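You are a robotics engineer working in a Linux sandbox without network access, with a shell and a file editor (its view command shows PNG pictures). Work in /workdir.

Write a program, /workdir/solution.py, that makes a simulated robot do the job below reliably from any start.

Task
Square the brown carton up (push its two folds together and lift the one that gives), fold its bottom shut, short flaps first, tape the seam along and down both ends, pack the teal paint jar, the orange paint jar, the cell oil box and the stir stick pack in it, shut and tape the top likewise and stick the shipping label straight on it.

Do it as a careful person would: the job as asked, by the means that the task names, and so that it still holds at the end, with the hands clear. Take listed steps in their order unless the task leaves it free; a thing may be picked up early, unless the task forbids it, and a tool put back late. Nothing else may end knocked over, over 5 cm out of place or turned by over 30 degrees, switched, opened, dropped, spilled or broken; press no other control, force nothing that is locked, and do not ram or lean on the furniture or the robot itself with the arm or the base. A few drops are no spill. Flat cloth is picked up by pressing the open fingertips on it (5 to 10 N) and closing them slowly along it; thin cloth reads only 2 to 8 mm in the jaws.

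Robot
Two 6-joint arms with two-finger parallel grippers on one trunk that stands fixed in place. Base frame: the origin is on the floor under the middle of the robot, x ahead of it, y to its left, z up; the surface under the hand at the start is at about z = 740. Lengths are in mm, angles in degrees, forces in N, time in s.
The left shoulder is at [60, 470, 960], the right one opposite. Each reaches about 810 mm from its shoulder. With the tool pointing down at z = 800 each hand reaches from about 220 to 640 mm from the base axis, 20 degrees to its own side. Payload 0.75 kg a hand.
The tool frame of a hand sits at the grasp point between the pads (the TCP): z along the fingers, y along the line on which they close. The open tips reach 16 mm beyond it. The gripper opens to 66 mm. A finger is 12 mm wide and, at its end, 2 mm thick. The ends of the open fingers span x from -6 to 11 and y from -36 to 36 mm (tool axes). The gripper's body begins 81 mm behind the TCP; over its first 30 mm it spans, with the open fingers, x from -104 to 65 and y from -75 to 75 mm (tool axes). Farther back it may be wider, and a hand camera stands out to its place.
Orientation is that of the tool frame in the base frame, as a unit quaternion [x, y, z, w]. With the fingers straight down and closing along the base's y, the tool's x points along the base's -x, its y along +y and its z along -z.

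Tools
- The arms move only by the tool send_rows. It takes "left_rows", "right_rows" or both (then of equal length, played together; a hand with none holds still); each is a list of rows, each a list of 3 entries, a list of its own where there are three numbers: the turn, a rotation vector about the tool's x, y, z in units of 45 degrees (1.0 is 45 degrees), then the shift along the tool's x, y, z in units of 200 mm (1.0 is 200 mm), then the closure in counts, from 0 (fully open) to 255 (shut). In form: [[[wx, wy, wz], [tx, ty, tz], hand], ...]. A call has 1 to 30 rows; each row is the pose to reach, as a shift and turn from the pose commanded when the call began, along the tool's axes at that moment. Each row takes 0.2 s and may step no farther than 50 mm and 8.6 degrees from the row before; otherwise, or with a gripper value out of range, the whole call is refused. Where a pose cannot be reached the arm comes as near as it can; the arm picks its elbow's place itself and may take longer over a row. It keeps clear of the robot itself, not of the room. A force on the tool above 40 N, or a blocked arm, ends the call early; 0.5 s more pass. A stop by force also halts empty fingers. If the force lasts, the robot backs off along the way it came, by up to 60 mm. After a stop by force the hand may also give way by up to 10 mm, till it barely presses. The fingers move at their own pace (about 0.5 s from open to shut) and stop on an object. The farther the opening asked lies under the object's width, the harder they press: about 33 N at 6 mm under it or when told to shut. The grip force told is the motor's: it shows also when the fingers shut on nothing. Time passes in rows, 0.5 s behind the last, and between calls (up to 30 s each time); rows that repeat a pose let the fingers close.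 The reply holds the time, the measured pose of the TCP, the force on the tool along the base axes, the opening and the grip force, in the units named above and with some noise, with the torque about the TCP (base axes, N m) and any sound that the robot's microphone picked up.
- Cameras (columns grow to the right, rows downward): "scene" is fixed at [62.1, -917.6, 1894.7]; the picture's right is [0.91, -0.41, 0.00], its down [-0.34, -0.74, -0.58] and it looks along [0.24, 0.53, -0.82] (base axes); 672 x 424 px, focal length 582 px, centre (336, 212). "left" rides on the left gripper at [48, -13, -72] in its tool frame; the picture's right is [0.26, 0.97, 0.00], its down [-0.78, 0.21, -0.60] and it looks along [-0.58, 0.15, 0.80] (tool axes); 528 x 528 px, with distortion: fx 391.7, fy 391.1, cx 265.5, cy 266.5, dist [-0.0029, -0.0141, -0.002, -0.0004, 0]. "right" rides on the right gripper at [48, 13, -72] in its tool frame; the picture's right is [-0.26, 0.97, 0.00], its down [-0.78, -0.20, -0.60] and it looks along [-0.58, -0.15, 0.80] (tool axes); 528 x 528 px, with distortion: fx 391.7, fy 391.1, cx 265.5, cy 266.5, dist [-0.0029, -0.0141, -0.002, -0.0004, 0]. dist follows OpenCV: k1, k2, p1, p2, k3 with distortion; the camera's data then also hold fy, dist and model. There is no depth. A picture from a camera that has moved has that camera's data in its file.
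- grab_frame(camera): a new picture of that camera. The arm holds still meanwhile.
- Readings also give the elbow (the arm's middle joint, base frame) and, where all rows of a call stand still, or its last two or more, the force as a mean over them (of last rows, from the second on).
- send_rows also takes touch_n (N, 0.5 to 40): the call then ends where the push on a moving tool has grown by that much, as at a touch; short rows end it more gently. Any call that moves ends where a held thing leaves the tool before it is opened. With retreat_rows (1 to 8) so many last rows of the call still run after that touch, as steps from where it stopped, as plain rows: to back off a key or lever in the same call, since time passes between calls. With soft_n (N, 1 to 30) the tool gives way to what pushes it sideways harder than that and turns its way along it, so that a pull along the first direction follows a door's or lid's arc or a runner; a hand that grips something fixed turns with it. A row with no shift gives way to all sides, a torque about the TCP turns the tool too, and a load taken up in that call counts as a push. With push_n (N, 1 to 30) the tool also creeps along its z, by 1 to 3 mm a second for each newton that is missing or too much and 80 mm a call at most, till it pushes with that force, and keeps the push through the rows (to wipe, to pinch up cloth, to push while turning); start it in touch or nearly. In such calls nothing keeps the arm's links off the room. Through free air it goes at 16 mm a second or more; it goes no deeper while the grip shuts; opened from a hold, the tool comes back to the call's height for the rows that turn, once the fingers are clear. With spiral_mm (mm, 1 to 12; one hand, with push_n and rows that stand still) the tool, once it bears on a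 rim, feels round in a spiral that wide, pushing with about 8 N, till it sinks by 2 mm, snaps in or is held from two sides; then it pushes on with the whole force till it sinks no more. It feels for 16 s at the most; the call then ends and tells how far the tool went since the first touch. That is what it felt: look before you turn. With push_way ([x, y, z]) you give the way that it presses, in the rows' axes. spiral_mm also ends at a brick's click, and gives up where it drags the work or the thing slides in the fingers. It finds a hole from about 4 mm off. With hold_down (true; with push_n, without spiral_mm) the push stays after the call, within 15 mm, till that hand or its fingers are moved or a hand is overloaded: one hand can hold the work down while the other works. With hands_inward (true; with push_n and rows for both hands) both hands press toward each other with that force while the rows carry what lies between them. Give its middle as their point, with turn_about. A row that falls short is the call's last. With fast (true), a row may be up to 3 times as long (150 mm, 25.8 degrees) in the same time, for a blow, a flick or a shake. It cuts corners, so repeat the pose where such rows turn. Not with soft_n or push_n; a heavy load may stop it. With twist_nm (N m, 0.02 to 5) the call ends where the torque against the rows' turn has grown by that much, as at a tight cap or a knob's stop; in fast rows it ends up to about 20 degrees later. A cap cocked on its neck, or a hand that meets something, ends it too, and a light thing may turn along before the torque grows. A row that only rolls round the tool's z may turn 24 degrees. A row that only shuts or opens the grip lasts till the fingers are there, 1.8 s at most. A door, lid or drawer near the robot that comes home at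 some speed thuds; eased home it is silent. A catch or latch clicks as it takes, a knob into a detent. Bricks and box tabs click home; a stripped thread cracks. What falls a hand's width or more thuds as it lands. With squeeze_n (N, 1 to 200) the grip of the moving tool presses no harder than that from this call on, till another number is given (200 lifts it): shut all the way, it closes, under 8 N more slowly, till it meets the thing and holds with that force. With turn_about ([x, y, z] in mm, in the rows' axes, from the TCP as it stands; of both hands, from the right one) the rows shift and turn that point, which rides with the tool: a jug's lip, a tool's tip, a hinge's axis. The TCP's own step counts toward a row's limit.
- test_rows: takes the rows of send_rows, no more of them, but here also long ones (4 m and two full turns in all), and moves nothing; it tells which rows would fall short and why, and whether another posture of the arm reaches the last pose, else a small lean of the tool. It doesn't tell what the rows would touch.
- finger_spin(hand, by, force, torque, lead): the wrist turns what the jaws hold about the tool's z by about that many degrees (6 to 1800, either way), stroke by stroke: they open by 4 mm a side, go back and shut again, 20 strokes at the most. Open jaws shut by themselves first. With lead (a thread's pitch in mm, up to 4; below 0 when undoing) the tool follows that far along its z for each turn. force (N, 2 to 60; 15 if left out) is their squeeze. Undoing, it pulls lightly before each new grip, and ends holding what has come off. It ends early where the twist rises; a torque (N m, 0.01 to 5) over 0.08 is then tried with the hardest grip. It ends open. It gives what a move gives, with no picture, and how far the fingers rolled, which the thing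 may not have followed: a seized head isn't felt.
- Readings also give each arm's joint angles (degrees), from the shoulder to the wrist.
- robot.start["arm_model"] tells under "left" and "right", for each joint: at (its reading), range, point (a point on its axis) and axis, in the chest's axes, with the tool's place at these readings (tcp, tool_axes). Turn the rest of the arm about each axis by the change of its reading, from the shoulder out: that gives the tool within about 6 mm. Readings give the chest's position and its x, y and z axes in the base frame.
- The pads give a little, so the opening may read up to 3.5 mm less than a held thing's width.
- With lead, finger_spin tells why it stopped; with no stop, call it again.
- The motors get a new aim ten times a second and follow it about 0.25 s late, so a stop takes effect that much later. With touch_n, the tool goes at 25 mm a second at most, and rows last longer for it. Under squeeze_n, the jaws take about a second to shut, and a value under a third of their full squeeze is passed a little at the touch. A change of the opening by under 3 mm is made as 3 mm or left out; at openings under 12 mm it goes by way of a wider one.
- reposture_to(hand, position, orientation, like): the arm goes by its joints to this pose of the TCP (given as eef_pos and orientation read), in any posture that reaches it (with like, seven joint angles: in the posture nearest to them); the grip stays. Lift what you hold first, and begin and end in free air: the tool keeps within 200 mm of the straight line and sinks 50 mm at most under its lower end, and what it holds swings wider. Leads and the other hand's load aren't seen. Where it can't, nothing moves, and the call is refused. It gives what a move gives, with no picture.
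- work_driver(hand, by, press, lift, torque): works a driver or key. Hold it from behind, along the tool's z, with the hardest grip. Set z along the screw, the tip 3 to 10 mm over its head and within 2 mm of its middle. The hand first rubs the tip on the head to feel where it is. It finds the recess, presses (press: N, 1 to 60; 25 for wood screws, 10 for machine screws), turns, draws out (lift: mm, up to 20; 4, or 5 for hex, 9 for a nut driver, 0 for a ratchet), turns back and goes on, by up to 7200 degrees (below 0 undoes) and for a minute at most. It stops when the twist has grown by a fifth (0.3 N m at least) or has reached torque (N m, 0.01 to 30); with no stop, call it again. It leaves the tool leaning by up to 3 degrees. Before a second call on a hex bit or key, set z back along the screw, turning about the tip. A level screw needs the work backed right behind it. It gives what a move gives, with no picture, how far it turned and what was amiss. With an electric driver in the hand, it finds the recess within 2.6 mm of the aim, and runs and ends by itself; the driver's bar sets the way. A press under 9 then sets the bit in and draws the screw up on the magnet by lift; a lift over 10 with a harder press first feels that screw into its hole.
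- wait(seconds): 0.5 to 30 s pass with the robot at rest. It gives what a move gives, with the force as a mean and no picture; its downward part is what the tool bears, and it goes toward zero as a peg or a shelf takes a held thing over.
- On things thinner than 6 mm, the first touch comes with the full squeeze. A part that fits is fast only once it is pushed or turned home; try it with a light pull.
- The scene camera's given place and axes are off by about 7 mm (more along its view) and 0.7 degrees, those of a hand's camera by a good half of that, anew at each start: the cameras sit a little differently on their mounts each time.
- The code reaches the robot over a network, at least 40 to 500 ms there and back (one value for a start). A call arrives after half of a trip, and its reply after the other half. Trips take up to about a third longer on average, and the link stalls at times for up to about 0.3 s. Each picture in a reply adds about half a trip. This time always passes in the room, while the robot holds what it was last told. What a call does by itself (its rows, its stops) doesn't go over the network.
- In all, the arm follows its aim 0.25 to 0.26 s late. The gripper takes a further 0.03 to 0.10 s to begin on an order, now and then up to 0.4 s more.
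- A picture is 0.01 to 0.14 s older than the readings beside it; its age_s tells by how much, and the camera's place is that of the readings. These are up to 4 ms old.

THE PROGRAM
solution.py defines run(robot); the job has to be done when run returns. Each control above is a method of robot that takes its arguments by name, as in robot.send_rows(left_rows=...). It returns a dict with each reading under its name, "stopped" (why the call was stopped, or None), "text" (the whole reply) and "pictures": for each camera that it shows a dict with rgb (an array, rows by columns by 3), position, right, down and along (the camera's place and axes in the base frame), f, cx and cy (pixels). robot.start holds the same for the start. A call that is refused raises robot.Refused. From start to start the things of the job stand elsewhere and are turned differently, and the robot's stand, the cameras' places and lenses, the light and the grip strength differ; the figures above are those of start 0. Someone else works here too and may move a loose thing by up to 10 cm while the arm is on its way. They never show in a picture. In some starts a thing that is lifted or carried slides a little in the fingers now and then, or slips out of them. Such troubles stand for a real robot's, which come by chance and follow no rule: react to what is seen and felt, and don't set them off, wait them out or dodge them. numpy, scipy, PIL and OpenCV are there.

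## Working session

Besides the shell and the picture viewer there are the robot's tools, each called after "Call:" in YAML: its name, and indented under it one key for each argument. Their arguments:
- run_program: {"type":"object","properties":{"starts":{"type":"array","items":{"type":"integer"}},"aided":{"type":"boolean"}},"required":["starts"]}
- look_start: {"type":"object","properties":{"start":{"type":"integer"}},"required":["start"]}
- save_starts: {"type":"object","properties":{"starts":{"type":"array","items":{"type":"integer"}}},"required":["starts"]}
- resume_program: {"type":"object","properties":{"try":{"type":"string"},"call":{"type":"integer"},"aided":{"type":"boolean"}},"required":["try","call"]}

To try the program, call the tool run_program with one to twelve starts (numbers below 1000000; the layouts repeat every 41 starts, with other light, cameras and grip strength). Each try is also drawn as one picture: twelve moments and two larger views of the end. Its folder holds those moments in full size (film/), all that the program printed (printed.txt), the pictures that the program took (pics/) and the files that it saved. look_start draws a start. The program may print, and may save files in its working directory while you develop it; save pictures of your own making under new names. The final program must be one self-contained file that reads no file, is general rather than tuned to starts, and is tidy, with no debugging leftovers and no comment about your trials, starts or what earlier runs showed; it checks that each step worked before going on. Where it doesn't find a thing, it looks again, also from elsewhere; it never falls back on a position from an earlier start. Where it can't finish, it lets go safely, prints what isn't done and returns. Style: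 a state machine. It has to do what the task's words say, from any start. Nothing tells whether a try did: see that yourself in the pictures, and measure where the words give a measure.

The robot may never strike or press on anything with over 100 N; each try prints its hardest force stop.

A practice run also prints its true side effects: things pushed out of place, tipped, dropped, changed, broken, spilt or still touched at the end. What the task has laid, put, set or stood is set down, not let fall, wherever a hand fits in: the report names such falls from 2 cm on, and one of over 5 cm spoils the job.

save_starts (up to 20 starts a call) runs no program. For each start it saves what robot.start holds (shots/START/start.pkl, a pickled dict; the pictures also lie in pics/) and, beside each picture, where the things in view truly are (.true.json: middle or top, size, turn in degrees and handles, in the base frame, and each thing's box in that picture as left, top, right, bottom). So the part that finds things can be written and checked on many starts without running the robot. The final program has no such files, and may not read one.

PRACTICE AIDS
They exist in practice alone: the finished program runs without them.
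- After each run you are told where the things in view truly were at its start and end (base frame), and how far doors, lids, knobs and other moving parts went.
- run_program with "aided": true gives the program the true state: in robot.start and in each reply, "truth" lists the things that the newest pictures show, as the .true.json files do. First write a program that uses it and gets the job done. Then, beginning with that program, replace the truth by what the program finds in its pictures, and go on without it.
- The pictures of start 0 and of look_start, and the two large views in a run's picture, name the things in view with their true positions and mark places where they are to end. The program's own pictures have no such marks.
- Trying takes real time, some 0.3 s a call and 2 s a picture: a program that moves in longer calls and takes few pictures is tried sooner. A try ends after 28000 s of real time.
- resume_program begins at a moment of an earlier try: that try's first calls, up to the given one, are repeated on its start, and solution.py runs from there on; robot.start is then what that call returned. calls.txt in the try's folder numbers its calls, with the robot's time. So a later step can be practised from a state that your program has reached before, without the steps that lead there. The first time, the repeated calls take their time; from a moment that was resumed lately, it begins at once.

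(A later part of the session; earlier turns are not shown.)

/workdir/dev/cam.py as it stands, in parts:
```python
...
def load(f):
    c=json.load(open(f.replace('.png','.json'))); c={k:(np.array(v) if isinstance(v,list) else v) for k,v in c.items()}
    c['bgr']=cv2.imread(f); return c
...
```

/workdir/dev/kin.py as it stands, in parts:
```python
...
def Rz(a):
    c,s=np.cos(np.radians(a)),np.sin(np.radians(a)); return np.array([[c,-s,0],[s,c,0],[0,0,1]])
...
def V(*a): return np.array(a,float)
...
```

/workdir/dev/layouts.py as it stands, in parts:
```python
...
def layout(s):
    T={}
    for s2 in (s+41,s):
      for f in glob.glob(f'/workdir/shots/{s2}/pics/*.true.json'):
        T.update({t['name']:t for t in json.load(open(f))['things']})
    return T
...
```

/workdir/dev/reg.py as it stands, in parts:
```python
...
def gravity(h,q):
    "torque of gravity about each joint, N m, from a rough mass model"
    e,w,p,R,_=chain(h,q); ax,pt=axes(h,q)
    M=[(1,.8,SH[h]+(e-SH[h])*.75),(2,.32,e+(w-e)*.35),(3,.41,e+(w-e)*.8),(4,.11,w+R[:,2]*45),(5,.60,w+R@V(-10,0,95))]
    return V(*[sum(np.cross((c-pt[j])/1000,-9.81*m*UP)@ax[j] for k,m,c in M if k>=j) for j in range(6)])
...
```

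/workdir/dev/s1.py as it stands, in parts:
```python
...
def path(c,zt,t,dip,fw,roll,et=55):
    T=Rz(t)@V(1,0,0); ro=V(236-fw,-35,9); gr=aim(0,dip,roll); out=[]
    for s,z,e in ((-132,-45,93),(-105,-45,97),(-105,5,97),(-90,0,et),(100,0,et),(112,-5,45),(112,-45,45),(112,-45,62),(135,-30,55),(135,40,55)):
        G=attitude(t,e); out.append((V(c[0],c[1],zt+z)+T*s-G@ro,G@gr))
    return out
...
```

```bash
cd /workdir; cat dev/ba.py dev/reg.py dev/calrun.py dev/dry.py dev/cam.py dev/seq.py dev/pm.py dev/log.sh
```

```text
import sys,glob,json,pickle,time; sys.path.insert(0,'/workdir/dev')
from lib import *
import cv2
from cam import load,KD
import scipy.sparse as sp
def fingermask(h):
    m=np.full((528,528),255,np.uint8)
    for poly in ([(0,235),(160,150),(170,200),(0,528)],[(375,205),(410,200),(528,270),(528,528),(440,528)]):
        p=np.array(poly); 
        if h=='right': p[:,0]=527-p[:,0]
        cv2.fillPoly(m,[p],0)
    return cv2.erode(m,np.ones((25,25),np.uint8))
def shots(run):
    out=[]; sift=cv2.SIFT_create(900,contrastThreshold=.02); M={l['n']:l for l in map(json.loads,open(run+'/moves.jsonl'))}
    for l in map(json.loads,open(run+'/looks.jsonl')):
        h=l['cam']
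        if h=='scene': continue
        c=load(f"{run}/L{l['n']:03d}_{h}.png"); r=l['r']
        k,d=sift.detectAndCompute(cv2.cvtColor(c['bgr'],cv2.COLOR_BGR2GRAY),fingermask(h))
        if len(k)<5: continue
        n=cv2.undistortPoints(np.array([x.pt for x in k]).reshape(-1,1,2),*KD(c)).reshape(-1,2)
        d=np.sqrt(d/d.sum(1,keepdims=True)); prev=M[max(x for x in M if x<l['n']-1)]['r']
        U,_,Vt=np.linalg.svd(np.c_[c['right'],c['down'],c['along']])
        out.append(dict(h=h,n=l['n'],p=c['position'],R=U@Vt,uv=n,d=d.astype(np.float32),q=q6(r[h+'_joint angles']),qprev=q6(prev[h+'_joint angles']),tcp=V(*r[h+'_eef_pos']),Rt=Rot.from_quat(r[h+'_orientation']).as_matrix()))
    return out
def rays(s,i): d=np.c_[s['uv'][i],np.ones(len(i))]@s['R'].T; return d/np.linalg.norm(d,axis=1,keepdims=True)
def tracks(S,tol=7):
    par={}
    def find(a):
        while par.setdefault(a,a)!=a: par[a]=par[par[a]]; a=par[a]
        return a
    for i,a in enumerate(S):
        for j in range(i):
            b=S[j]; sim=a['d']@b['d'].T; best=sim.argmax(1); top=np.sort(np.partition(sim,-2,axis=1)[:,-2:],axis=1)
            ia=np.where(((1-top[:,1])<.6*(1-top[:,0]))&(sim.argmax(0)[best]==np.arange(len(best)))&(top[:,1]>.9))[0]; ib=best[ia]
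            if len(ia)<7: continue
            u,v=rays(a,ia),rays(b,ib); base=unit(b['p']-a['p']); n=np.cross(base,u); n/=np.linalg.norm(n,axis=1,keepdims=True)
            ok=np.abs((n*v).sum(1))<np.radians(tol); ia,ib=ia[ok],ib[ok]
            if len(ia)<7: continue
            Hm,m=cv2.findHomography(a['uv'][ia],b['uv'][ib],cv2.RANSAC,2.5/390); keep=np.zeros(len(ia),bool)
            if m is not None and m.sum()>=6: keep|=m.ravel()>0
            if len(ia)>=12:
                E,m=cv2.findEssentialMat(a['uv'][ia],b['uv'][ib],np.eye(3),cv2.RANSAC,.99,1./390)
                if m is not None and m.sum()>=12: keep|=m.ravel()>0
            for x,y in zip(ia[keep],ib[keep]): par[find((i,x))]=find((j,y))
    T={}
    for a in list(par): T.setdefault(find(a),[]).append(a)
    obs=[]; k=0
    for t in T.values():
        cams=[c for c,_ in t]; t=[x for x in t if cams.count(x[0])==1]
        if len(t)>=3: obs+=[(c,k,*S[c]['uv'][f]) for c,f in t]; k+=1
    o=np.array(obs); return o[:,0].astype(int),o[:,1].astype(int),o[:,2:]
def skew(v): z=np.zeros(len(v)); return np.stack([z,-v[:,2],v[:,1],v[:,2],z,-v[:,0],-v[:,1],v[:,0],z],1).reshape(-1,3,3)
def triang(Pc,Rc,ci,pi,uv,w):
    d=np.einsum('nij,nj->ni',Rc[ci],np.c_[uv,np.ones(len(uv))]); d/=np.linalg.norm(d,axis=1,keepdims=True)
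    A=(np.eye(3)-d[:,:,None]*d[:,None,:])*w[:,None,None]; n=pi.max()+1
    SA=np.zeros((n,3,3))+1e-7*np.eye(3); Sb=np.zeros((n,3))+1e-7*V(500,-100,800); np.add.at(SA,pi,A); np.add.at(Sb,pi,np.einsum('nij,nj->ni',A,Pc[ci]))
    return np.linalg.solve(SA,Sb[:,:,None])[:,:,0]
def reduced(Pc,Rc,X,ci,pi,uv,scale):
    "normal equations in the cameras' twists (shift mm, turn rad; base axes), points eliminated"
    D=X[pi]-Pc[ci]; Y=np.einsum('nji,nj->ni',Rc[ci],D); z=np.maximum(Y[:,2],20); r=(Y[:,:2]/z[:,None]-uv)*390
    e=np.linalg.norm(r,axis=1); w=(Y[:,2]>20)/(1+(e/scale)**2)**1.5/.5**2
    Jp=np.zeros((len(z),2,3)); Jp[:,0,0]=Jp[:,1,1]=390/z; Jp[:,:,2]=-390*Y[:,:2]/z[:,None]**2
    JX=Jp@Rc[ci].transpose(0,2,1); JC=np.concatenate([-JX,JX@skew(D)],2); n=len(X); m=len(Pc)
    Vv=np.zeros((n,3,3))+1e-5*np.eye(3); gx=np.zeros((n,3)); np.add.at(Vv,pi,w[:,None,None]*JX.transpose(0,2,1)@JX); np.add.at(gx,pi,np.einsum('n,nij,ni->nj',w,JX,r))
    U=np.zeros((m,6,6)); gc=np.zeros((m,6)); np.add.at(U,ci,w[:,None,None]*JC.transpose(0,2,1)@JC); np.add.at(gc,ci,np.einsum('n,nij,ni->nj',w,JC,r))
    Wb=w[:,None,None]*JC.transpose(0,2,1)@JX
    rows=(6*ci[:,None,None]+np.arange(6)[None,:,None]+0*Wb).ravel().astype(int); cols=(3*pi[:,None,None]+np.arange(3)[None,None,:]+0*Wb).ravel().astype(int)
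    W=sp.csr_matrix((Wb.ravel(),(rows,cols)),(6*m,3*n)); Vi=sp.bsr_matrix((np.linalg.inv(Vv),np.arange(n),np.arange(n+1))).tocsr()
    Hh=sp.block_diag(list(U)).toarray()-(W@Vi@W.T).toarray(); g=gc.ravel()-W@(Vi@gx.ravel())
    return Hh,g,(lambda dc:-(Vi@(gx.ravel()+W.T@dc)).reshape(-1,3)),e
def free(S,ci,pi,uv):
    P0=np.array([s['p'] for s in S]); R0=np.array([s['R'] for s in S]); Pc,Rc=P0.copy(),R0.copy()
    X=triang(Pc,Rc,ci,pi,uv,np.ones(len(ci))); pr=np.tile([1/10**2]*3+[1/np.radians(3)**2]*3,len(S))
    for sc in (30,30,20,12,8,5,3,2,1.5,1.5,1.2,1,1,1,1):
        Hh,g,back,e=reduced(Pc,Rc,X,ci,pi,uv,sc); cur=np.c_[Pc-P0,Rot.from_matrix(Rc@R0.transpose(0,2,1)).as_rotvec()].ravel()
        d=-np.linalg.solve(Hh+np.diag(pr),g+pr*cur); X=X+np.clip(back(d),-60,60); d=d.reshape(-1,6); Pc=Pc+d[:,:3]; Rc=Rot.from_rotvec(d[:,3:]).as_matrix()@Rc
    return Pc,Rc,X,e,Hh
if __name__=='__main__':
    for run in sys.argv[1:]:
        t=time.time(); S=shots(run); ci,pi,uv=tracks(S); Pc,Rc,X,e,Hh=free(S,ci,pi,uv)
        cnt=np.bincount(ci[e<1.5],minlength=len(S))
        print(run,len(S),'pics',pi.max()+1,'points',len(ci),'obs, median px %.2f'%np.median(e),'inl %.2f'%(e<1.5).mean(),'per pic',np.percentile(cnt,[10,25,50,90]),'%.0fs'%(time.time()-t))
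        for s in S: s.pop('d')
        pickle.dump((S,ci,pi,uv,Pc,Rc,X,e,Hh),open(run+'/ba.pkl','wb'))
import sys; sys.path.insert(0,'/workdir/dev')
from ba import *
np.set_printoptions(precision=2)
def axes(h,q):
    e,w,p,R,(A,B,C,D,E,F)=chain(h,q); s=SG[h]
    return np.array([s*UP,A[:,1],A[:,1],s*C[:,0],D[:,1],s*E[:,0]]),np.array([SH[h],SH[h],e,w,w,w])
def gravity(h,q):
    "torque of gravity about each joint, N m, from a rough mass model"
    e,w,p,R,_=chain(h,q); ax,pt=axes(h,q)
    M=[(1,.8,SH[h]+(e-SH[h])*.75),(2,.32,e+(w-e)*.35),(3,.41,e+(w-e)*.8),(4,.11,w+R[:,2]*45),(5,.60,w+R@V(-10,0,95))]
    return V(*[sum(np.cross((c-pt[j])/1000,-9.81*m*UP)@ax[j] for k,m,c in M if k>=j) for j in range(6)])
def design(S,Pc,feats):
    cols={}
    def add(name,i,tw): cols.setdefault(name,np.zeros((len(S),6)))[i]+=tw
    for i,s in enumerate(S):
        h=s['h']; ax,pt=axes(h,s['q']); J=np.radians(np.c_[np.cross(ax,Pc[i]-pt),ax]); tau=gravity(h,s['q']); mv=np.sign(s['q']-s['qprev'])
        for j in range(6):
            add(f'{h[0]}off{j+1}',i,J[j])
            if 'flex' in feats and j: add(f'flex{j+1}',i,J[j]*tau[j])
            if 'sign' in feats and j: add(f'sign{j+1}',i,J[j]*np.tanh(tau[j]/.02))
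            if 'move' in feats: add(f'move{j+1}',i,J[j]*mv[j])
            if 'hflex' in feats and j: add(f'{h[0]}flex{j+1}',i,J[j]*tau[j])
            if 'hsign' in feats and j: add(f'{h[0]}sign{j+1}',i,J[j]*np.tanh(tau[j]/.02))
            if 'hmove' in feats: add(f'{h[0]}move{j+1}',i,J[j]*mv[j])
            if 'gain' in feats: add(f'{h[0]}gain{j+1}',i,J[j]*s['q'][j]/100)
        for j in range(3):
            add(f'{h[0]}mp{j}',i,np.r_[s['Rt'][:,j],0,0,0]); add(f'{h[0]}mr{j}',i,np.r_[0,0,0,np.radians(s['Rt'][:,j])])
            a=np.eye(3)[j]
            if 'base' in feats: add(f'{h[0]}bp{j}',i,np.r_[a,0,0,0]); add(f'{h[0]}br{j}',i,np.radians(np.r_[np.cross(a,Pc[i]-SH[h]),a]))
    return list(cols),np.array([c.ravel() for c in cols.values()]).T
def fit(run,feats,show=False):
    S,ci,pi,uv,Pc,Rc,X,e,Hh=pickle.load(open(run+'/ba.pkl','rb')); n=len(S)
    d=np.c_[Pc-[s['p'] for s in S],Rot.from_matrix(Rc@np.array([s['R'].T for s in S])).as_rotvec()].ravel()
    names,B=design(S,Pc,feats); c0=Pc.mean(0)
    G=[np.c_[np.tile(a,(n,1)),np.zeros((n,3))].ravel() for a in np.eye(3)]+[np.radians(np.c_[np.cross(a,Pc-c0),np.tile(a,(n,1))]).ravel() for a in np.eye(3)]+[np.c_[(Pc-c0)/100,np.zeros((n,3))].ravel()]
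    B=np.c_[B,np.array(G).T]; cnt=np.bincount(ci[e<1.5],minlength=n); good=cnt>=30; w=good*1.
    sc=np.tile([1]*3+[1/np.radians(.3)]*3,n)
    for it in range(6):
        W=sc*np.repeat(w,6); th=np.linalg.solve((B.T*W**2)@B+np.eye(B.shape[1])/25,(B.T*W**2)@d); r=(d-B@th).reshape(-1,6)
        m=np.linalg.norm(r*sc.reshape(-1,6),axis=1); w=good/np.sqrt(1+(m/(2*np.median(m[good])))**2)
    tc=r[:,:3]+np.cross(r[:,3:],[s['tcp']-s['p'] for s in S]); f=lambda x:np.percentile(np.linalg.norm(x[good],axis=1),[50,90])
    print(run[-7:],feats,'tcp mm',f(tc),'deg',f(np.degrees(r[:,3:])))
    if show:
        D={}
        for k,v in zip(names,th): D.setdefault(k[:-1],[]).append(v)
        print('   ',' '.join(f'{k}{np.array(v)}' for k,v in D.items()),'gauge',th[-7:])
    return S,r,good
if __name__=='__main__':
    for run in ('runs/054_start7','runs/054_start0','runs/054_start12'):
        for f in ([],['flex'],['flex','sign'],['flex','sign','move'],['hflex','hsign','hmove'],['flex','sign','move','gain'],['flex','sign','move','base']): fit(run,f,f==['flex','sign','move'])
import sys; sys.path.insert(0,'/workdir/dev')
from lib import *
PARK={'left':V(10,-25,105,0,70,0),'right':V(-10,-25,105,0,70,0)}
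def poses(h,n,rng):
    out=[]
    while len(out)<n:
        p=V(rng.uniform(230,560),rng.uniform(-330,120) if h=='left' else rng.uniform(-560,40),rng.uniform(880,1100))
        a=az(p-SH[h])+rng.uniform(-70,70); R=aim(a,rng.uniform(25,92),rng.uniform(-180,180))
        c=p+R@CAMP[h]; d=R@CAMA[h]
        if d[2]>-.4: continue
        g=c+d*(740-c[2])/d[2]
        if not(280<g[0]<720 and -520<g[1]<160): continue
        s=[q for q in ik(h,p,R) if q[4]>12 and abs(q[3])<110 and q[2]>25 and clear(h,q)[0]>40]
        if s: out.append(s[0])
    return out
def run(robot):
    b=Bot(robot); b.verbose=False; rng=np.random.default_rng(int(abs(b.r['right_eef_pos'][0])*10))
    for h in H: qmove(b,h,PARK[h])
    b.look('scene')
    for h in H:
        L=poses(h,44,rng); q=PARK[h]
        while L:
            L.sort(key=lambda x:np.abs((x-q)*V(1,1,1,1,1,.6)).max())
            for i,x in enumerate(L):
                if all(clear(h,q+(x-q)*k)[0]>25 and fk(h,q+(x-q)*k)[0][2]>850 for k in np.linspace(0,1,9)): break
            else: break
            q=L.pop(i); qmove(b,h,q); b.look(h)
        qmove(b,h,PARK[h])
#!/usr/bin/env python3
# usage: dry.py run_dir call  -- kinematic dry run of solution.py from that moment (or: dry.py START)
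import sys,os,json,pickle,runpy,traceback; sys.path.insert(0,'/workdir/dev')
from lib import *
import lib
class Fake:
    class Refused(Exception): pass
    def __init__(s,r):
        s.start=r; s.r=dict(r); s.q={h:q6(r[h+'_joint angles']) for h in H}; s.cmd=None
    def reply(s): s.r=dict(s.r); s.r['t']+=1; s.r['stopped']=None; return s.r
    def send_rows(s,**kw):
        s.r=dict(s.r)
        for h in H:
            rows=kw.get(h+'_rows')
            if not rows: continue
            p0,R0=s.bot.cmd[h]
            for w,t,g in rows:
                p,R=p0+R0@V(*t)*200,R0@mat(V(*w)*45)
                s.q[h]=min(ik(h,p,R),key=lambda q:np.abs(q-s.q[h]).sum())
            s.r[h+'_eef_pos']=p.tolist(); s.r[h+'_orientation']=Rot.from_matrix(R).as_quat().tolist(); s.r[h+'_joint angles']=np.insert(s.q[h],2,0).tolist()
        return s.reply()
    def wait(s,**kw): return s.reply()
    def grab_frame(s,camera): return dict(pictures={camera:dict(rgb=np.zeros((8,8,3),np.uint8))},truth=s.r.get('truth'))
if len(sys.argv)>2:
    L=[json.loads(l) for l in open(f'/workdir/runs/{sys.argv[1]}/moves.jsonl')]
    r=[l for l in L if l['n']==int(sys.argv[2])][0]['r']
else:
    r=pickle.load(open(f'/workdir/shots/{sys.argv[1]}/start.pkl','rb'))
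    r['truth']=[t for c in ('scene','left','right') for t in json.load(open(f'/workdir/shots/{sys.argv[1]}/pics/000_{c}.true.json'))['things']]
os.makedirs('/tmp/dry',exist_ok=True); os.chdir('/tmp/dry'); open('log.txt','w').close()
f=Fake(r); init=Bot.__init__
def init2(s,robot): init(s,robot); f.bot=s
Bot.__init__=init2; Bot.save=lambda s:None
try: runpy.run_path('/workdir/solution.py')['run'](f); print('DRY OK')
except Exception as e: print('DRY FAIL',traceback.format_exc().split('solution.py')[-1][:200] if 0 else [ (x.lineno,x.line[:60]) for x in traceback.extract_tb(sys.exc_info()[2]) if 'solution' in x.filename],repr(e)[:300])
print(''.join(l for l in open('log.txt') if 'qmove' in l or 'enter' in l or 'WRONG' in l or l.startswith('!')),end='')
import json,numpy as np,cv2
np.set_printoptions(precision=1,suppress=True,linewidth=200)
def load(f):
    c=json.load(open(f.replace('.png','.json'))); c={k:(np.array(v) if isinstance(v,list) else v) for k,v in c.items()}
    c['bgr']=cv2.imread(f); return c
def KD(c): return np.array([[c['f'],0,c['cx']],[0,c.get('fy',c['f']),c['cy']],[0,0,1.]]),np.array(c.get('dist',np.zeros(5)),float)
def ray(c,uv):
    K,D=KD(c); n=cv2.undistortPoints(np.array(uv,float).reshape(-1,1,2),K,D).reshape(-1,2)
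    return n[:,:1]*c['right']+n[:,1:]*c['down']+c['along']
def onz(c,uv,z):
    d=ray(c,uv); return c['position']+d*((z-c['position'][2])/d[:,2:])
def proj(c,P):
    K,D=KD(c); X=(np.reshape(P,(-1,3))-c['position'])@np.c_[c['right'],c['down'],c['along']]
    return cv2.projectPoints(X,np.zeros(3),np.zeros(3),K,D)[0].reshape(-1,2)
def zoom(f,x0,y0,x1,y1,s,gamma=1):
    im=cv2.imread(f)[y0:y1,x0:x1]; im=(255*(im/255.)**gamma).astype(np.uint8)
    return cv2.resize(im,None,fx=s,fy=s,interpolation=cv2.INTER_CUBIC)
def ortho(c,z,x0,x1,y0,y1,s=2,gamma=1,grid=50):
    "top view at height z: x up, y to the left"
    xs=np.arange(x1,x0,-1/s); ys=np.arange(y1,y0,-1/s)
    X,Y=np.meshgrid(xs,ys,indexing='ij'); uv=proj(c,np.c_[X.ravel(),Y.ravel(),np.full(X.size,z)].astype(float)).astype(np.float32).reshape(*X.shape,2)
    im=cv2.remap(c['bgr'],uv[...,0],uv[...,1],cv2.INTER_CUBIC); im=(255*(im/255.)**gamma).astype(np.uint8)
    if grid:
        for x in range(int(np.ceil(x0/grid))*grid,int(x1),grid):
            cv2.line(im,(0,int((x1-x)*s)),(12,int((x1-x)*s)),(0,255,0)); cv2.putText(im,str(x),(12,int((x1-x)*s)+4),0,.4,(0,255,0))
        for y in range(int(np.ceil(y0/grid))*grid,int(y1),grid):
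            cv2.line(im,(int((y1-y)*s),0),(int((y1-y)*s),12),(0,255,0)); cv2.putText(im,str(y),(int((y1-y)*s)-15,24),0,.4,(0,255,0))
    return im
#!/usr/bin/env python3
# usage: seq.py x y z half scale [cols] [run] -- crops of all scene looks of the last run round a point
import sys,glob,subprocess; sys.path.insert(0,'/workdir/dev')
from cam import *
a=sys.argv; x,y,z,hw,sc=map(float,a[1:6]); hw=int(hw); cols=int(a[6]) if len(a)>6 else 4
run='/workdir/runs/'+a[7] if len(a)>7 else subprocess.check_output('/workdir/dev/last.sh').decode().strip()
ims=[]
for f in sorted(glob.glob(run+'/L*_scene.png')):
    c=load(f); u,v=proj(c,np.array([[x,y,z]]))[0].astype(int); u=min(max(u,hw),672-hw); v=min(max(v,hw),424-hw)
    im=zoom(f,u-hw,v-hw,u+hw,v+hw,sc,.8); cv2.putText(im,f.split('/')[-1][1:4],(3,16),0,.55,(0,255,255),2); ims.append(im)
while len(ims)%cols: ims.append(ims[0]*0)
cv2.imwrite('/workdir/dev/a.png',np.vstack([np.hstack(ims[i:i+cols]) for i in range(0,len(ims),cols)]))
#!/usr/bin/env python3
# usage: pm.py out cols scale files...
import sys; sys.path.insert(0,'/workdir/dev')
from mont import *
import os
out,cols,sc=sys.argv[1],int(sys.argv[2]),float(sys.argv[3])
ims=[]
for f in sys.argv[4:]:
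    im=cv2.imread(f); cv2.putText(im,os.path.basename(f)[:-4],(4,18),0,0.6,(0,255,255),2); ims.append(im)
cv2.imwrite(out,mont(ims,cols,sc))
#!/bin/bash
cat $(/workdir/dev/last.sh)/log.txt
```

View /workdir/start0/pics/000_scene.png

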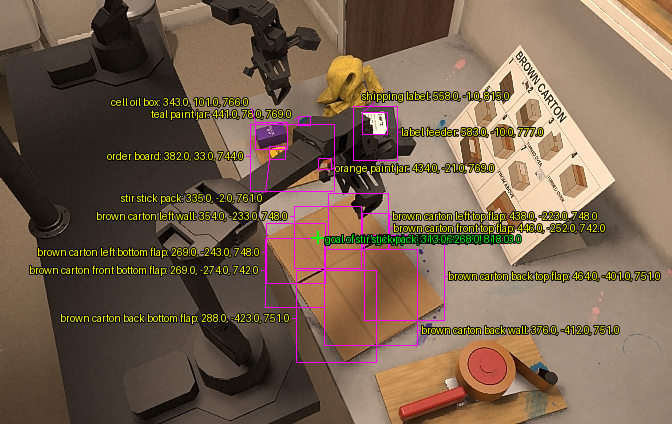

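```bash
cd /workdir; python3 -c "
import json
d=json.load(open('shots/7/pics/000_scene.true.json'))
for t in d['things']: print({k:v for k,v in t.items() if k!='box'})
print([k for k in d if k!='things'])
"; cat dev/layouts.py; ls runs/054_start7 | head -8; ls shots | wc -l
```

```text
{'name': 'brown carton', 'centre': [393.0, -88.0, 742.0], 'size': [210.0, 101.0, 4.0], 'yaw': -87.0, 'tilt': 0, 'foot_top_z': [740.0, 743.0]}
{'name': 'teal paint jar', 'centre': [440.0, 258.0, 769.0], 'size': [54.0, 54.0, 42.0], 'yaw': -91.0, 'tilt': 0, 'foot_top_z': [748.0, 790.0]}
{'name': 'brown carton inside', 'top': [349.0, -90.0, 818.0], 'size': [198.0, 138.0], 'yaw': -87.0}
{'name': 'orange paint jar', 'centre': [438.0, 158.0, 769.0], 'size': [54.0, 54.0, 42.0], 'yaw': -91.0, 'tilt': 0, 'foot_top_z': [748.0, 790.0]}
{'name': 'cell oil box', 'centre': [341.0, 275.0, 766.0], 'size': [40.0, 75.0, 36.0], 'yaw': -91.0, 'tilt': 0, 'foot_top_z': [748.0, 784.0]}
{'name': 'stir stick pack', 'centre': [339.0, 172.0, 761.0], 'size': [105.0, 40.0, 26.0], 'yaw': -91.0, 'tilt': 0, 'foot_top_z': [748.0, 774.0]}
{'name': 'shipping label', 'centre': [576.0, 122.0, 815.0], 'size': [76.0, 114.0, 0.0], 'yaw': -91.0, 'tilt': 0, 'foot_top_z': [814.0, 816.0]}
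{'name': 'order board', 'centre': [384.0, 209.0, 744.0], 'size': [200.0, 190.0, 8.0], 'yaw': -91.0, 'tilt': 0, 'foot_top_z': [740.0, 748.0]}
{'name': 'brown carton left bottom flap', 'centre': [307.0, -62.0, 748.0], 'handles': [[278.0, -88.0, 749.0]], 'moves': 'turns', 'axis': [0.05, -1.0, 0.03], 'pivot': [345.0, -60.0, 748.0], 'now': 0.0, 'shut_open': [90.0, 0.0]}
{'name': 'brown carton front bottom flap', 'centre': [305.0, -92.0, 742.0], 'handles': [[273.0, -60.0, 742.0]], 'moves': 'turns', 'axis': [-0.05, 1.0, 0.0], 'pivot': [343.0, -90.0, 742.0], 'now': 0.0, 'shut_open': [90.0, 0.0]}
{'name': 'brown carton left wall', 'centre': [392.0, -58.0, 748.0], 'moves': 'turns', 'axis': [-1.0, -0.05, 0.0], 'pivot': [396.0, -133.0, 749.0], 'now': 2.0, 'shut_open': [90.0, 0.0]}
{'name': 'brown carton back bottom flap', 'centre': [312.0, -242.0, 751.0], 'handles': [[284.0, -278.0, 751.0]], 'moves': 'turns', 'axis': [0.05, -1.0, 0.0], 'pivot': [350.0, -240.0, 751.0], 'now': 0.0, 'shut_open': [90.0, 0.0]}
{'name': 'brown carton back wall', 'centre': [401.0, -238.0, 751.0], 'moves': 'turns', 'axis': [-1.0, -0.05, 0.0], 'pivot': [406.0, -342.0, 749.0], 'now': 178.0, 'shut_open': [90.0, 0.0]}
{'name': 'brown carton left top flap', 'centre': [477.0, -53.0, 748.0], 'handles': [[506.0, -52.0, 748.0]], 'moves': 'turns', 'axis': [-0.05, 1.0, -0.03], 'pivot': [438.0, -55.0, 748.0], 'now': 0.0, 'shut_open': [90.0, 0.0]}
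{'name': 'brown carton front top flap', 'centre': [482.0, -83.0, 742.0], 'handles': [[512.0, -82.0, 742.0]], 'moves': 'turns', 'axis': [0.05, -1.0, 0.0], 'pivot': [444.0, -85.0, 742.0], 'now': 0.0, 'shut_open': [90.0, 0.0]}
{'name': 'brown carton right bottom flap', 'centre': [318.0, -272.0, 744.0], 'handles': [[287.0, -250.0, 744.0]], 'moves': 'turns', 'axis': [-0.05, 1.0, -0.03], 'pivot': [356.0, -270.0, 744.0], 'now': -0.0, 'shut_open': [90.0, 0.0]}
['time_s']
import json,glob,sys,cv2
sys.path.insert(0,'/workdir/dev')
from kin import *
def layout(s):
    T={}
    for s2 in (s+41,s):
      for f in glob.glob(f'/workdir/shots/{s2}/pics/*.true.json'):
        T.update({t['name']:t for t in json.load(open(f))['things']})
    return T
if __name__=='__main__':
  from mont import mont
  ims=[]; k=.19
  px=lambda p:(int((500-p[1])*k),int((760-p[0])*k))
  for s in range(41):
    T=layout(s); im=np.full((int(760*k),int(1300*k),3),255,np.uint8)
    def rect(c,sz,yaw,col): cv2.fillPoly(im,[np.array([px(V(c[0],c[1],0)+Rz(yaw)@V(i*sz[0]/2,j*sz[1]/2,0)) for i,j in((1,1),(1,-1),(-1,-1),(-1,1))])],col)
    for n,col in (('order board',(170,210,230)),('label feeder',(120,120,120)),('teal paint jar',(140,140,0)),('orange paint jar',(0,140,255)),('cell oil box',(140,0,140)),('stir stick pack',(0,220,240)),('red tape gun',(0,0,255))):
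        if n in T: rect(T[n]['centre'],T[n]['size'],T[n]['yaw'],col)
    if 'brown carton inside' in T:
        t=T['brown carton inside']; y=t['yaw']; c=V(*t['top'])+Rz(y)@V(75,44.5,0); rect(c,(360,251),y,(60,110,160))
    cv2.line(im,px((220,500)),px((220,-800)),(0,0,0))
    for y,r,c in((470,770,(255,0,0)),(470,580,(0,160,0)),(-470,580,(0,0,255))): cv2.circle(im,px((60,y)),int(r*k),c,1)
    cv2.putText(im,str(s),(3,14),0,.5,(0,0,0)); cv2.rectangle(im,(0,0),im.shape[1::-1],(0,0,0),2); ims.append(im)
  cv2.imwrite('/tmp/m.png',mont(ims,7,1))
L003_scene.json
L003_scene.png
L005_left.json
L005_left.png
L007_left.json
L007_left.png
L009_left.json
L009_left.png
60
```

```bash
cd /workdir/dev; python3 layouts.py; python3 - <<'E'
from layouts import *
for s in range(41):
    T=layout(s); o=f'{s:2d}'
    if 'brown carton inside' in T:
        t=T['brown carton inside']; y=t['yaw']; c=V(*t['top'])+Rz(y)@V(75,44.5,0); o+=' cart(%d,%d,%d)'%(c[0],c[1],y)
    for n,k in (('order board','brd'),('shipping label','lab'),('red tape gun','gun')):
        if n in T: o+=' %s(%d,%d,%d)'%(k,*T[n]['centre'][:2],T[n]['yaw'])
    o+=' '+','.join('%s(%d,%d)'%(n[:6],*t['centre'][:2]) for n,t in T.items() if not n.startswith(('brown','order','shipping','red tape','teal','orange','cell','stir','label')))
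    print(o)
E
```

```text
 0 cart(366,-337,-83) brd(382,33,-94) lab(558,-1,-111) 
 1 cart(381,-266,-88) brd(377,92,5) lab(580,50,-115) 
 2 cart(410,-295,-72) brd(370,68,67) lab(581,-27,-116) rumple(607,183)
 3 cart(407,-274,-100) brd(440,71,82) lab(611,68,-93) 
 4 cart(404,-276,-97) brd(408,80,71) lab(606,105,-91) 
 5 cart(495,-381,-59) brd(385,77,-96) lab(564,-69,-80) rumple(607,133)
 6 cart(389,-219,-75) brd(369,174,-90) lab(546,136,-82) 
 7 cart(397,-162,-87) brd(384,209,-91) lab(576,122,-91) 
 8 cart(385,-264,-86) brd(374,134,-9) lab(554,53,-90) 
 9 cart(430,-322,-62) brd(375,15,-177) lab(548,16,-82) 
10 cart(377,-172,-103) brd(380,166,-93) lab(546,94,-105) rumple(607,333)
11 cart(378,-204,-94) brd(365,123,-90) lab(554,53,-90) 
12 cart(351,-300,-88) brd(343,8,173) lab(544,-8,-73) 
13 cart(438,-258,-119) brd(400,66,95) lab(603,102,-110) 
14 cart(404,-261,-87) brd(376,83,-164) lab(565,31,-103) 
15 cart(366,-200,-90) brd(377,132,162) lab(570,107,-75) rumple(607,333)
16 cart(481,-226,-79) brd(419,113,-104) lab(603,58,-96) 
17 cart(418,-310,-112) brd(385,10,-79) lab(582,-40,-69) 
18 cart(456,-279,-98) brd(433,96,-99) lab(593,88,-91) 
19 cart(437,-284,-57) brd(363,76,-2) lab(569,5,-77) 
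20 cart(407,-354,-92) lab(614,-68,-59) 
21 cart(365,-223,-71) brd(352,156,-106) lab(565,13,-122) 
22 cart(442,-315,-62) brd(373,173,-17) lab(575,5,-74) rumple(607,233)
23 cart(399,-292,-90) brd(382,121,-177) lab(554,3,-90) 
24 cart(421,-369,-54) brd(373,63,81) lab(552,-142,-98) 
25 cart(407,-322,-110) brd(374,54,-83) lab(562,7,-90) 
26 cart(355,-327,-96) brd(369,84,-98) lab(542,1,-89) 
27 cart(375,-431,-77) lab(553,-119,-98) 
28 cart(464,-199,-88) lab(621,131,-83) 
29 cart(435,-204,-79) brd(415,127,-94) lab(583,100,-108) 
30 cart(535,-273,-103) brd(450,63,-93) lab(614,79,-79) 
31 cart(377,-410,-96) brd(357,-82,-108) lab(577,-29,-92) 
32 cart(456,-190,-84) brd(387,114,92) lab(580,117,-97) rumple(607,333)
33 cart(511,-270,1) brd(364,95,14) lab(578,-34,-101) 
34 cart(398,-392,-101) brd(387,-85,-87) lab(558,-95,-98) 
35 cart(365,-255,-96) lab(534,11,-102) 
36 cart(449,-146,-55) brd(366,213,-82) lab(580,149,-112) 
37 cart(399,-292,-90) lab(554,3,-90) 
38 cart(397,-315,-95) brd(423,-13,-89) lab(620,-70,-55) 
39 cart(396,-304,-74) brd(368,170,-161) lab(584,-3,-53) 
40 cart(373,-235,-70) brd(381,102,176) lab(562,58,-100) 
```

View /tmp/m.png

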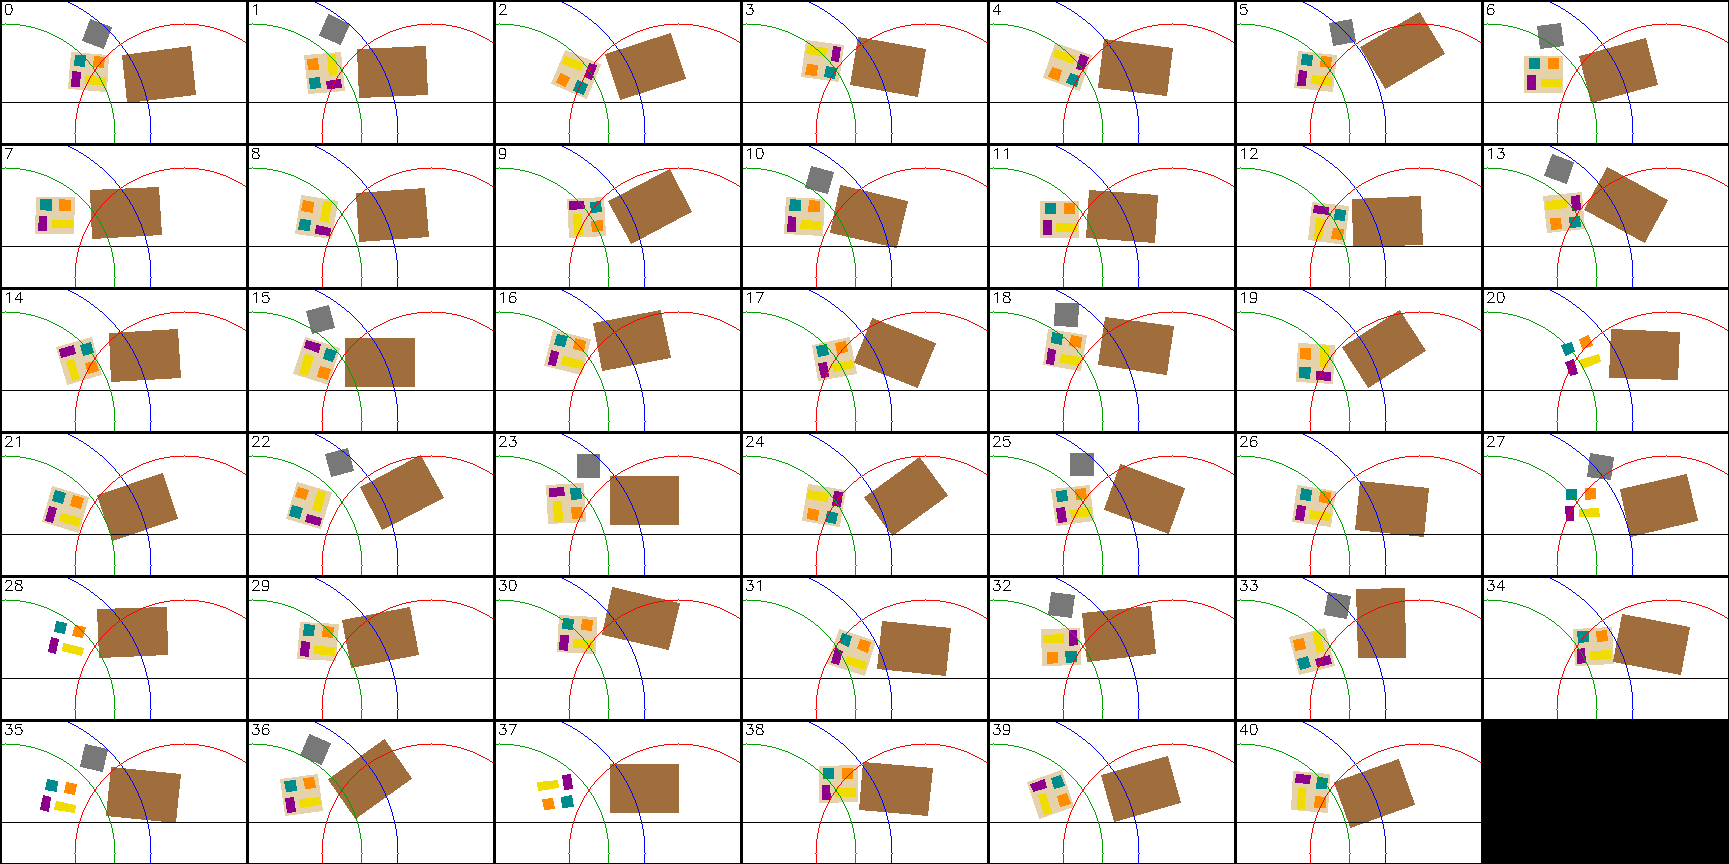

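```bash
cd /workdir; cat > dev/fr.py <<'E'
import sys; sys.path.insert(0,'/workdir/dev')
from reg import *
for run in ('054_start7','054_start0','054_start12'):
    L=[json.loads(l) for l in open(f'/workdir/runs/{run}/moves.jsonl')]
    for h in H:
        rows=[]; prev=None
        for l in L:
            q=q6(l['r'][h+'_joint angles']); s=ik(h,V(*l['cmd'][h][0]),np.array(l['cmd'][h][1]))
            if not s: prev=None; continue
            qc=min(s,key=lambda x:np.abs(x-q).sum())
            if prev is not None and np.abs(qc-prev).max()>3 and abs(q[4])>10 and not l['r']['stopped']: rows.append((q-qc,qc-prev,gravity(h,q)))
            prev=qc
        E,D,T=map(np.array,zip(*rows)); o=f'{run[-7:]} {h[0]} n={len(E)}'
        for j in range(6):
            k=np.abs(D[:,j])>3; sg=np.sign(D[k,j]); A=np.c_[-sg,T[k,j],-sg*np.abs(T[k,j]),np.ones(k.sum())]
            w=np.ones(k.sum())
            for it in range(8):
                th=np.linalg.lstsq(A*w[:,None],E[k,j]*w,rcond=None)[0]; r=E[k,j]-A@th; w=1/np.sqrt(1+(r/.15)**2)
            o+=f'\n   q{j+1} dead {th[0]:.2f} sag {th[1]:.2f} mu {th[2]:.2f} c {th[3]:.2f} | mad {1.48*np.median(np.abs(r)):.2f} max {np.abs(r).max():.2f} tau {np.abs(T[:,j]).mean():.2f}'
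        print(o)
E
python3 dev/fr.py
```

```text
_start7 l n=44
   q1 dead 0.07 sag 0.00 mu 0.00 c 0.04 | mad 0.15 max 1.21 tau 0.00
   q2 dead 0.65 sag 0.23 mu 0.04 c -0.88 | mad 0.33 max 0.83 tau 7.59
   q3 dead -2.84 sag 0.59 mu 0.93 c -2.69 | mad 0.56 max 1.89 tau 3.52
   q4 dead 0.16 sag -0.16 mu 0.53 c -0.31 | mad 0.16 max 1.54 tau 0.17
   q5 dead 0.22 sag -0.27 mu 0.27 c 0.39 | mad 0.26 max 0.66 tau 0.18
   q6 dead 0.16 sag 5.58 mu 4.93 c 0.02 | mad 0.19 max 1.36 tau 0.02
_start7 r n=50
   q1 dead 0.17 sag 0.00 mu 0.00 c -0.13 | mad 0.20 max 1.64 tau 0.00
   q2 dead 0.44 sag 0.09 mu 0.03 c -0.29 | mad 0.20 max 0.57 tau 4.13
   q3 dead -0.68 sag 0.38 mu 0.32 c -1.04 | mad 0.29 max 1.27 tau 3.31
   q4 dead 0.03 sag -1.06 mu 1.10 c 0.59 | mad 0.47 max 2.37 tau 0.12
   q5 dead 0.12 sag -0.58 mu 0.73 c -0.02 | mad 0.39 max 0.83 tau 0.15
   q6 dead 0.23 sag 9.22 mu -19.14 c -0.30 | mad 0.44 max 1.70 tau 0.01
_start0 l n=49
   q1 dead 0.06 sag 0.00 mu 0.00 c -0.02 | mad 0.10 max 1.23 tau 0.00
   q2 dead 0.56 sag 0.16 mu 0.04 c -0.79 | mad 0.17 max 0.97 tau 7.25
   q3 dead 1.67 sag -0.74 mu -0.37 c 2.58 | mad 0.23 max 1.86 tau 3.51
   q4 dead 0.02 sag -0.63 mu 0.53 c -0.05 | mad 0.46 max 1.88 tau 0.18
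   q5 dead 0.26 sag -0.22 mu -0.11 c 0.17 | mad 0.21 max 0.93 tau 0.19
   q6 dead 0.53 sag 3.32 mu -8.36 c 0.07 | mad 0.22 max 1.12 tau 0.02
_start0 r n=47
   q1 dead 0.02 sag 0.00 mu 0.00 c -0.03 | mad 0.10 max 1.55 tau 0.00
   q2 dead 0.37 sag 0.13 mu 0.05 c -0.26 | mad 0.17 max 1.86 tau 4.93
   q3 dead 0.80 sag 0.17 mu -0.11 c -0.53 | mad 0.30 max 3.74 tau 3.33
   q4 dead -0.02 sag -0.85 mu 1.24 c -0.30 | mad 0.25 max 1.88 tau 0.17
   q5 dead 0.21 sag -0.25 mu 0.49 c 0.06 | mad 0.27 max 1.94 tau 0.14
   q6 dead 0.25 sag 8.58 mu -1.63 c -0.07 | mad 0.26 max 1.30 tau 0.02
start12 l n=49
   q1 dead 0.04 sag 0.00 mu 0.00 c -0.04 | mad 0.10 max 1.21 tau 0.00
   q2 dead 1.25 sag 0.29 mu -0.05 c -1.65 | mad 0.13 max 0.41 tau 7.62
   q3 dead -0.30 sag -0.25 mu 0.22 c 0.63 | mad 0.35 max 1.76 tau 3.48
   q4 dead 0.17 sag -0.16 mu 0.09 c 0.17 | mad 0.27 max 1.91 tau 0.18
   q5 dead 0.18 sag 0.64 mu 0.53 c 0.14 | mad 0.22 max 0.76 tau 0.16
   q6 dead 0.20 sag 2.93 mu -0.32 c -0.01 | mad 0.25 max 1.85 tau 0.02
start12 r n=50
   q1 dead 0.07 sag 0.00 mu 0.00 c 0.00 | mad 0.18 max 0.88 tau 0.00
   q2 dead 0.49 sag 0.15 mu 0.05 c -0.31 | mad 0.10 max 0.51 tau 4.48
   q3 dead -0.12 sag 0.45 mu 0.14 c -1.45 | mad 0.14 max 1.41 tau 3.33
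   q4 dead 0.50 sag -0.97 mu -0.76 c 0.07 | mad 0.44 max 1.77 tau 0.14
   q5 dead 0.31 sag 0.08 mu 0.05 c 0.12 | mad 0.15 max 0.65 tau 0.15
   q6 dead 0.39 sag 2.84 mu -15.51 c -0.04 | mad 0.38 max 2.08 tau 0.01
```

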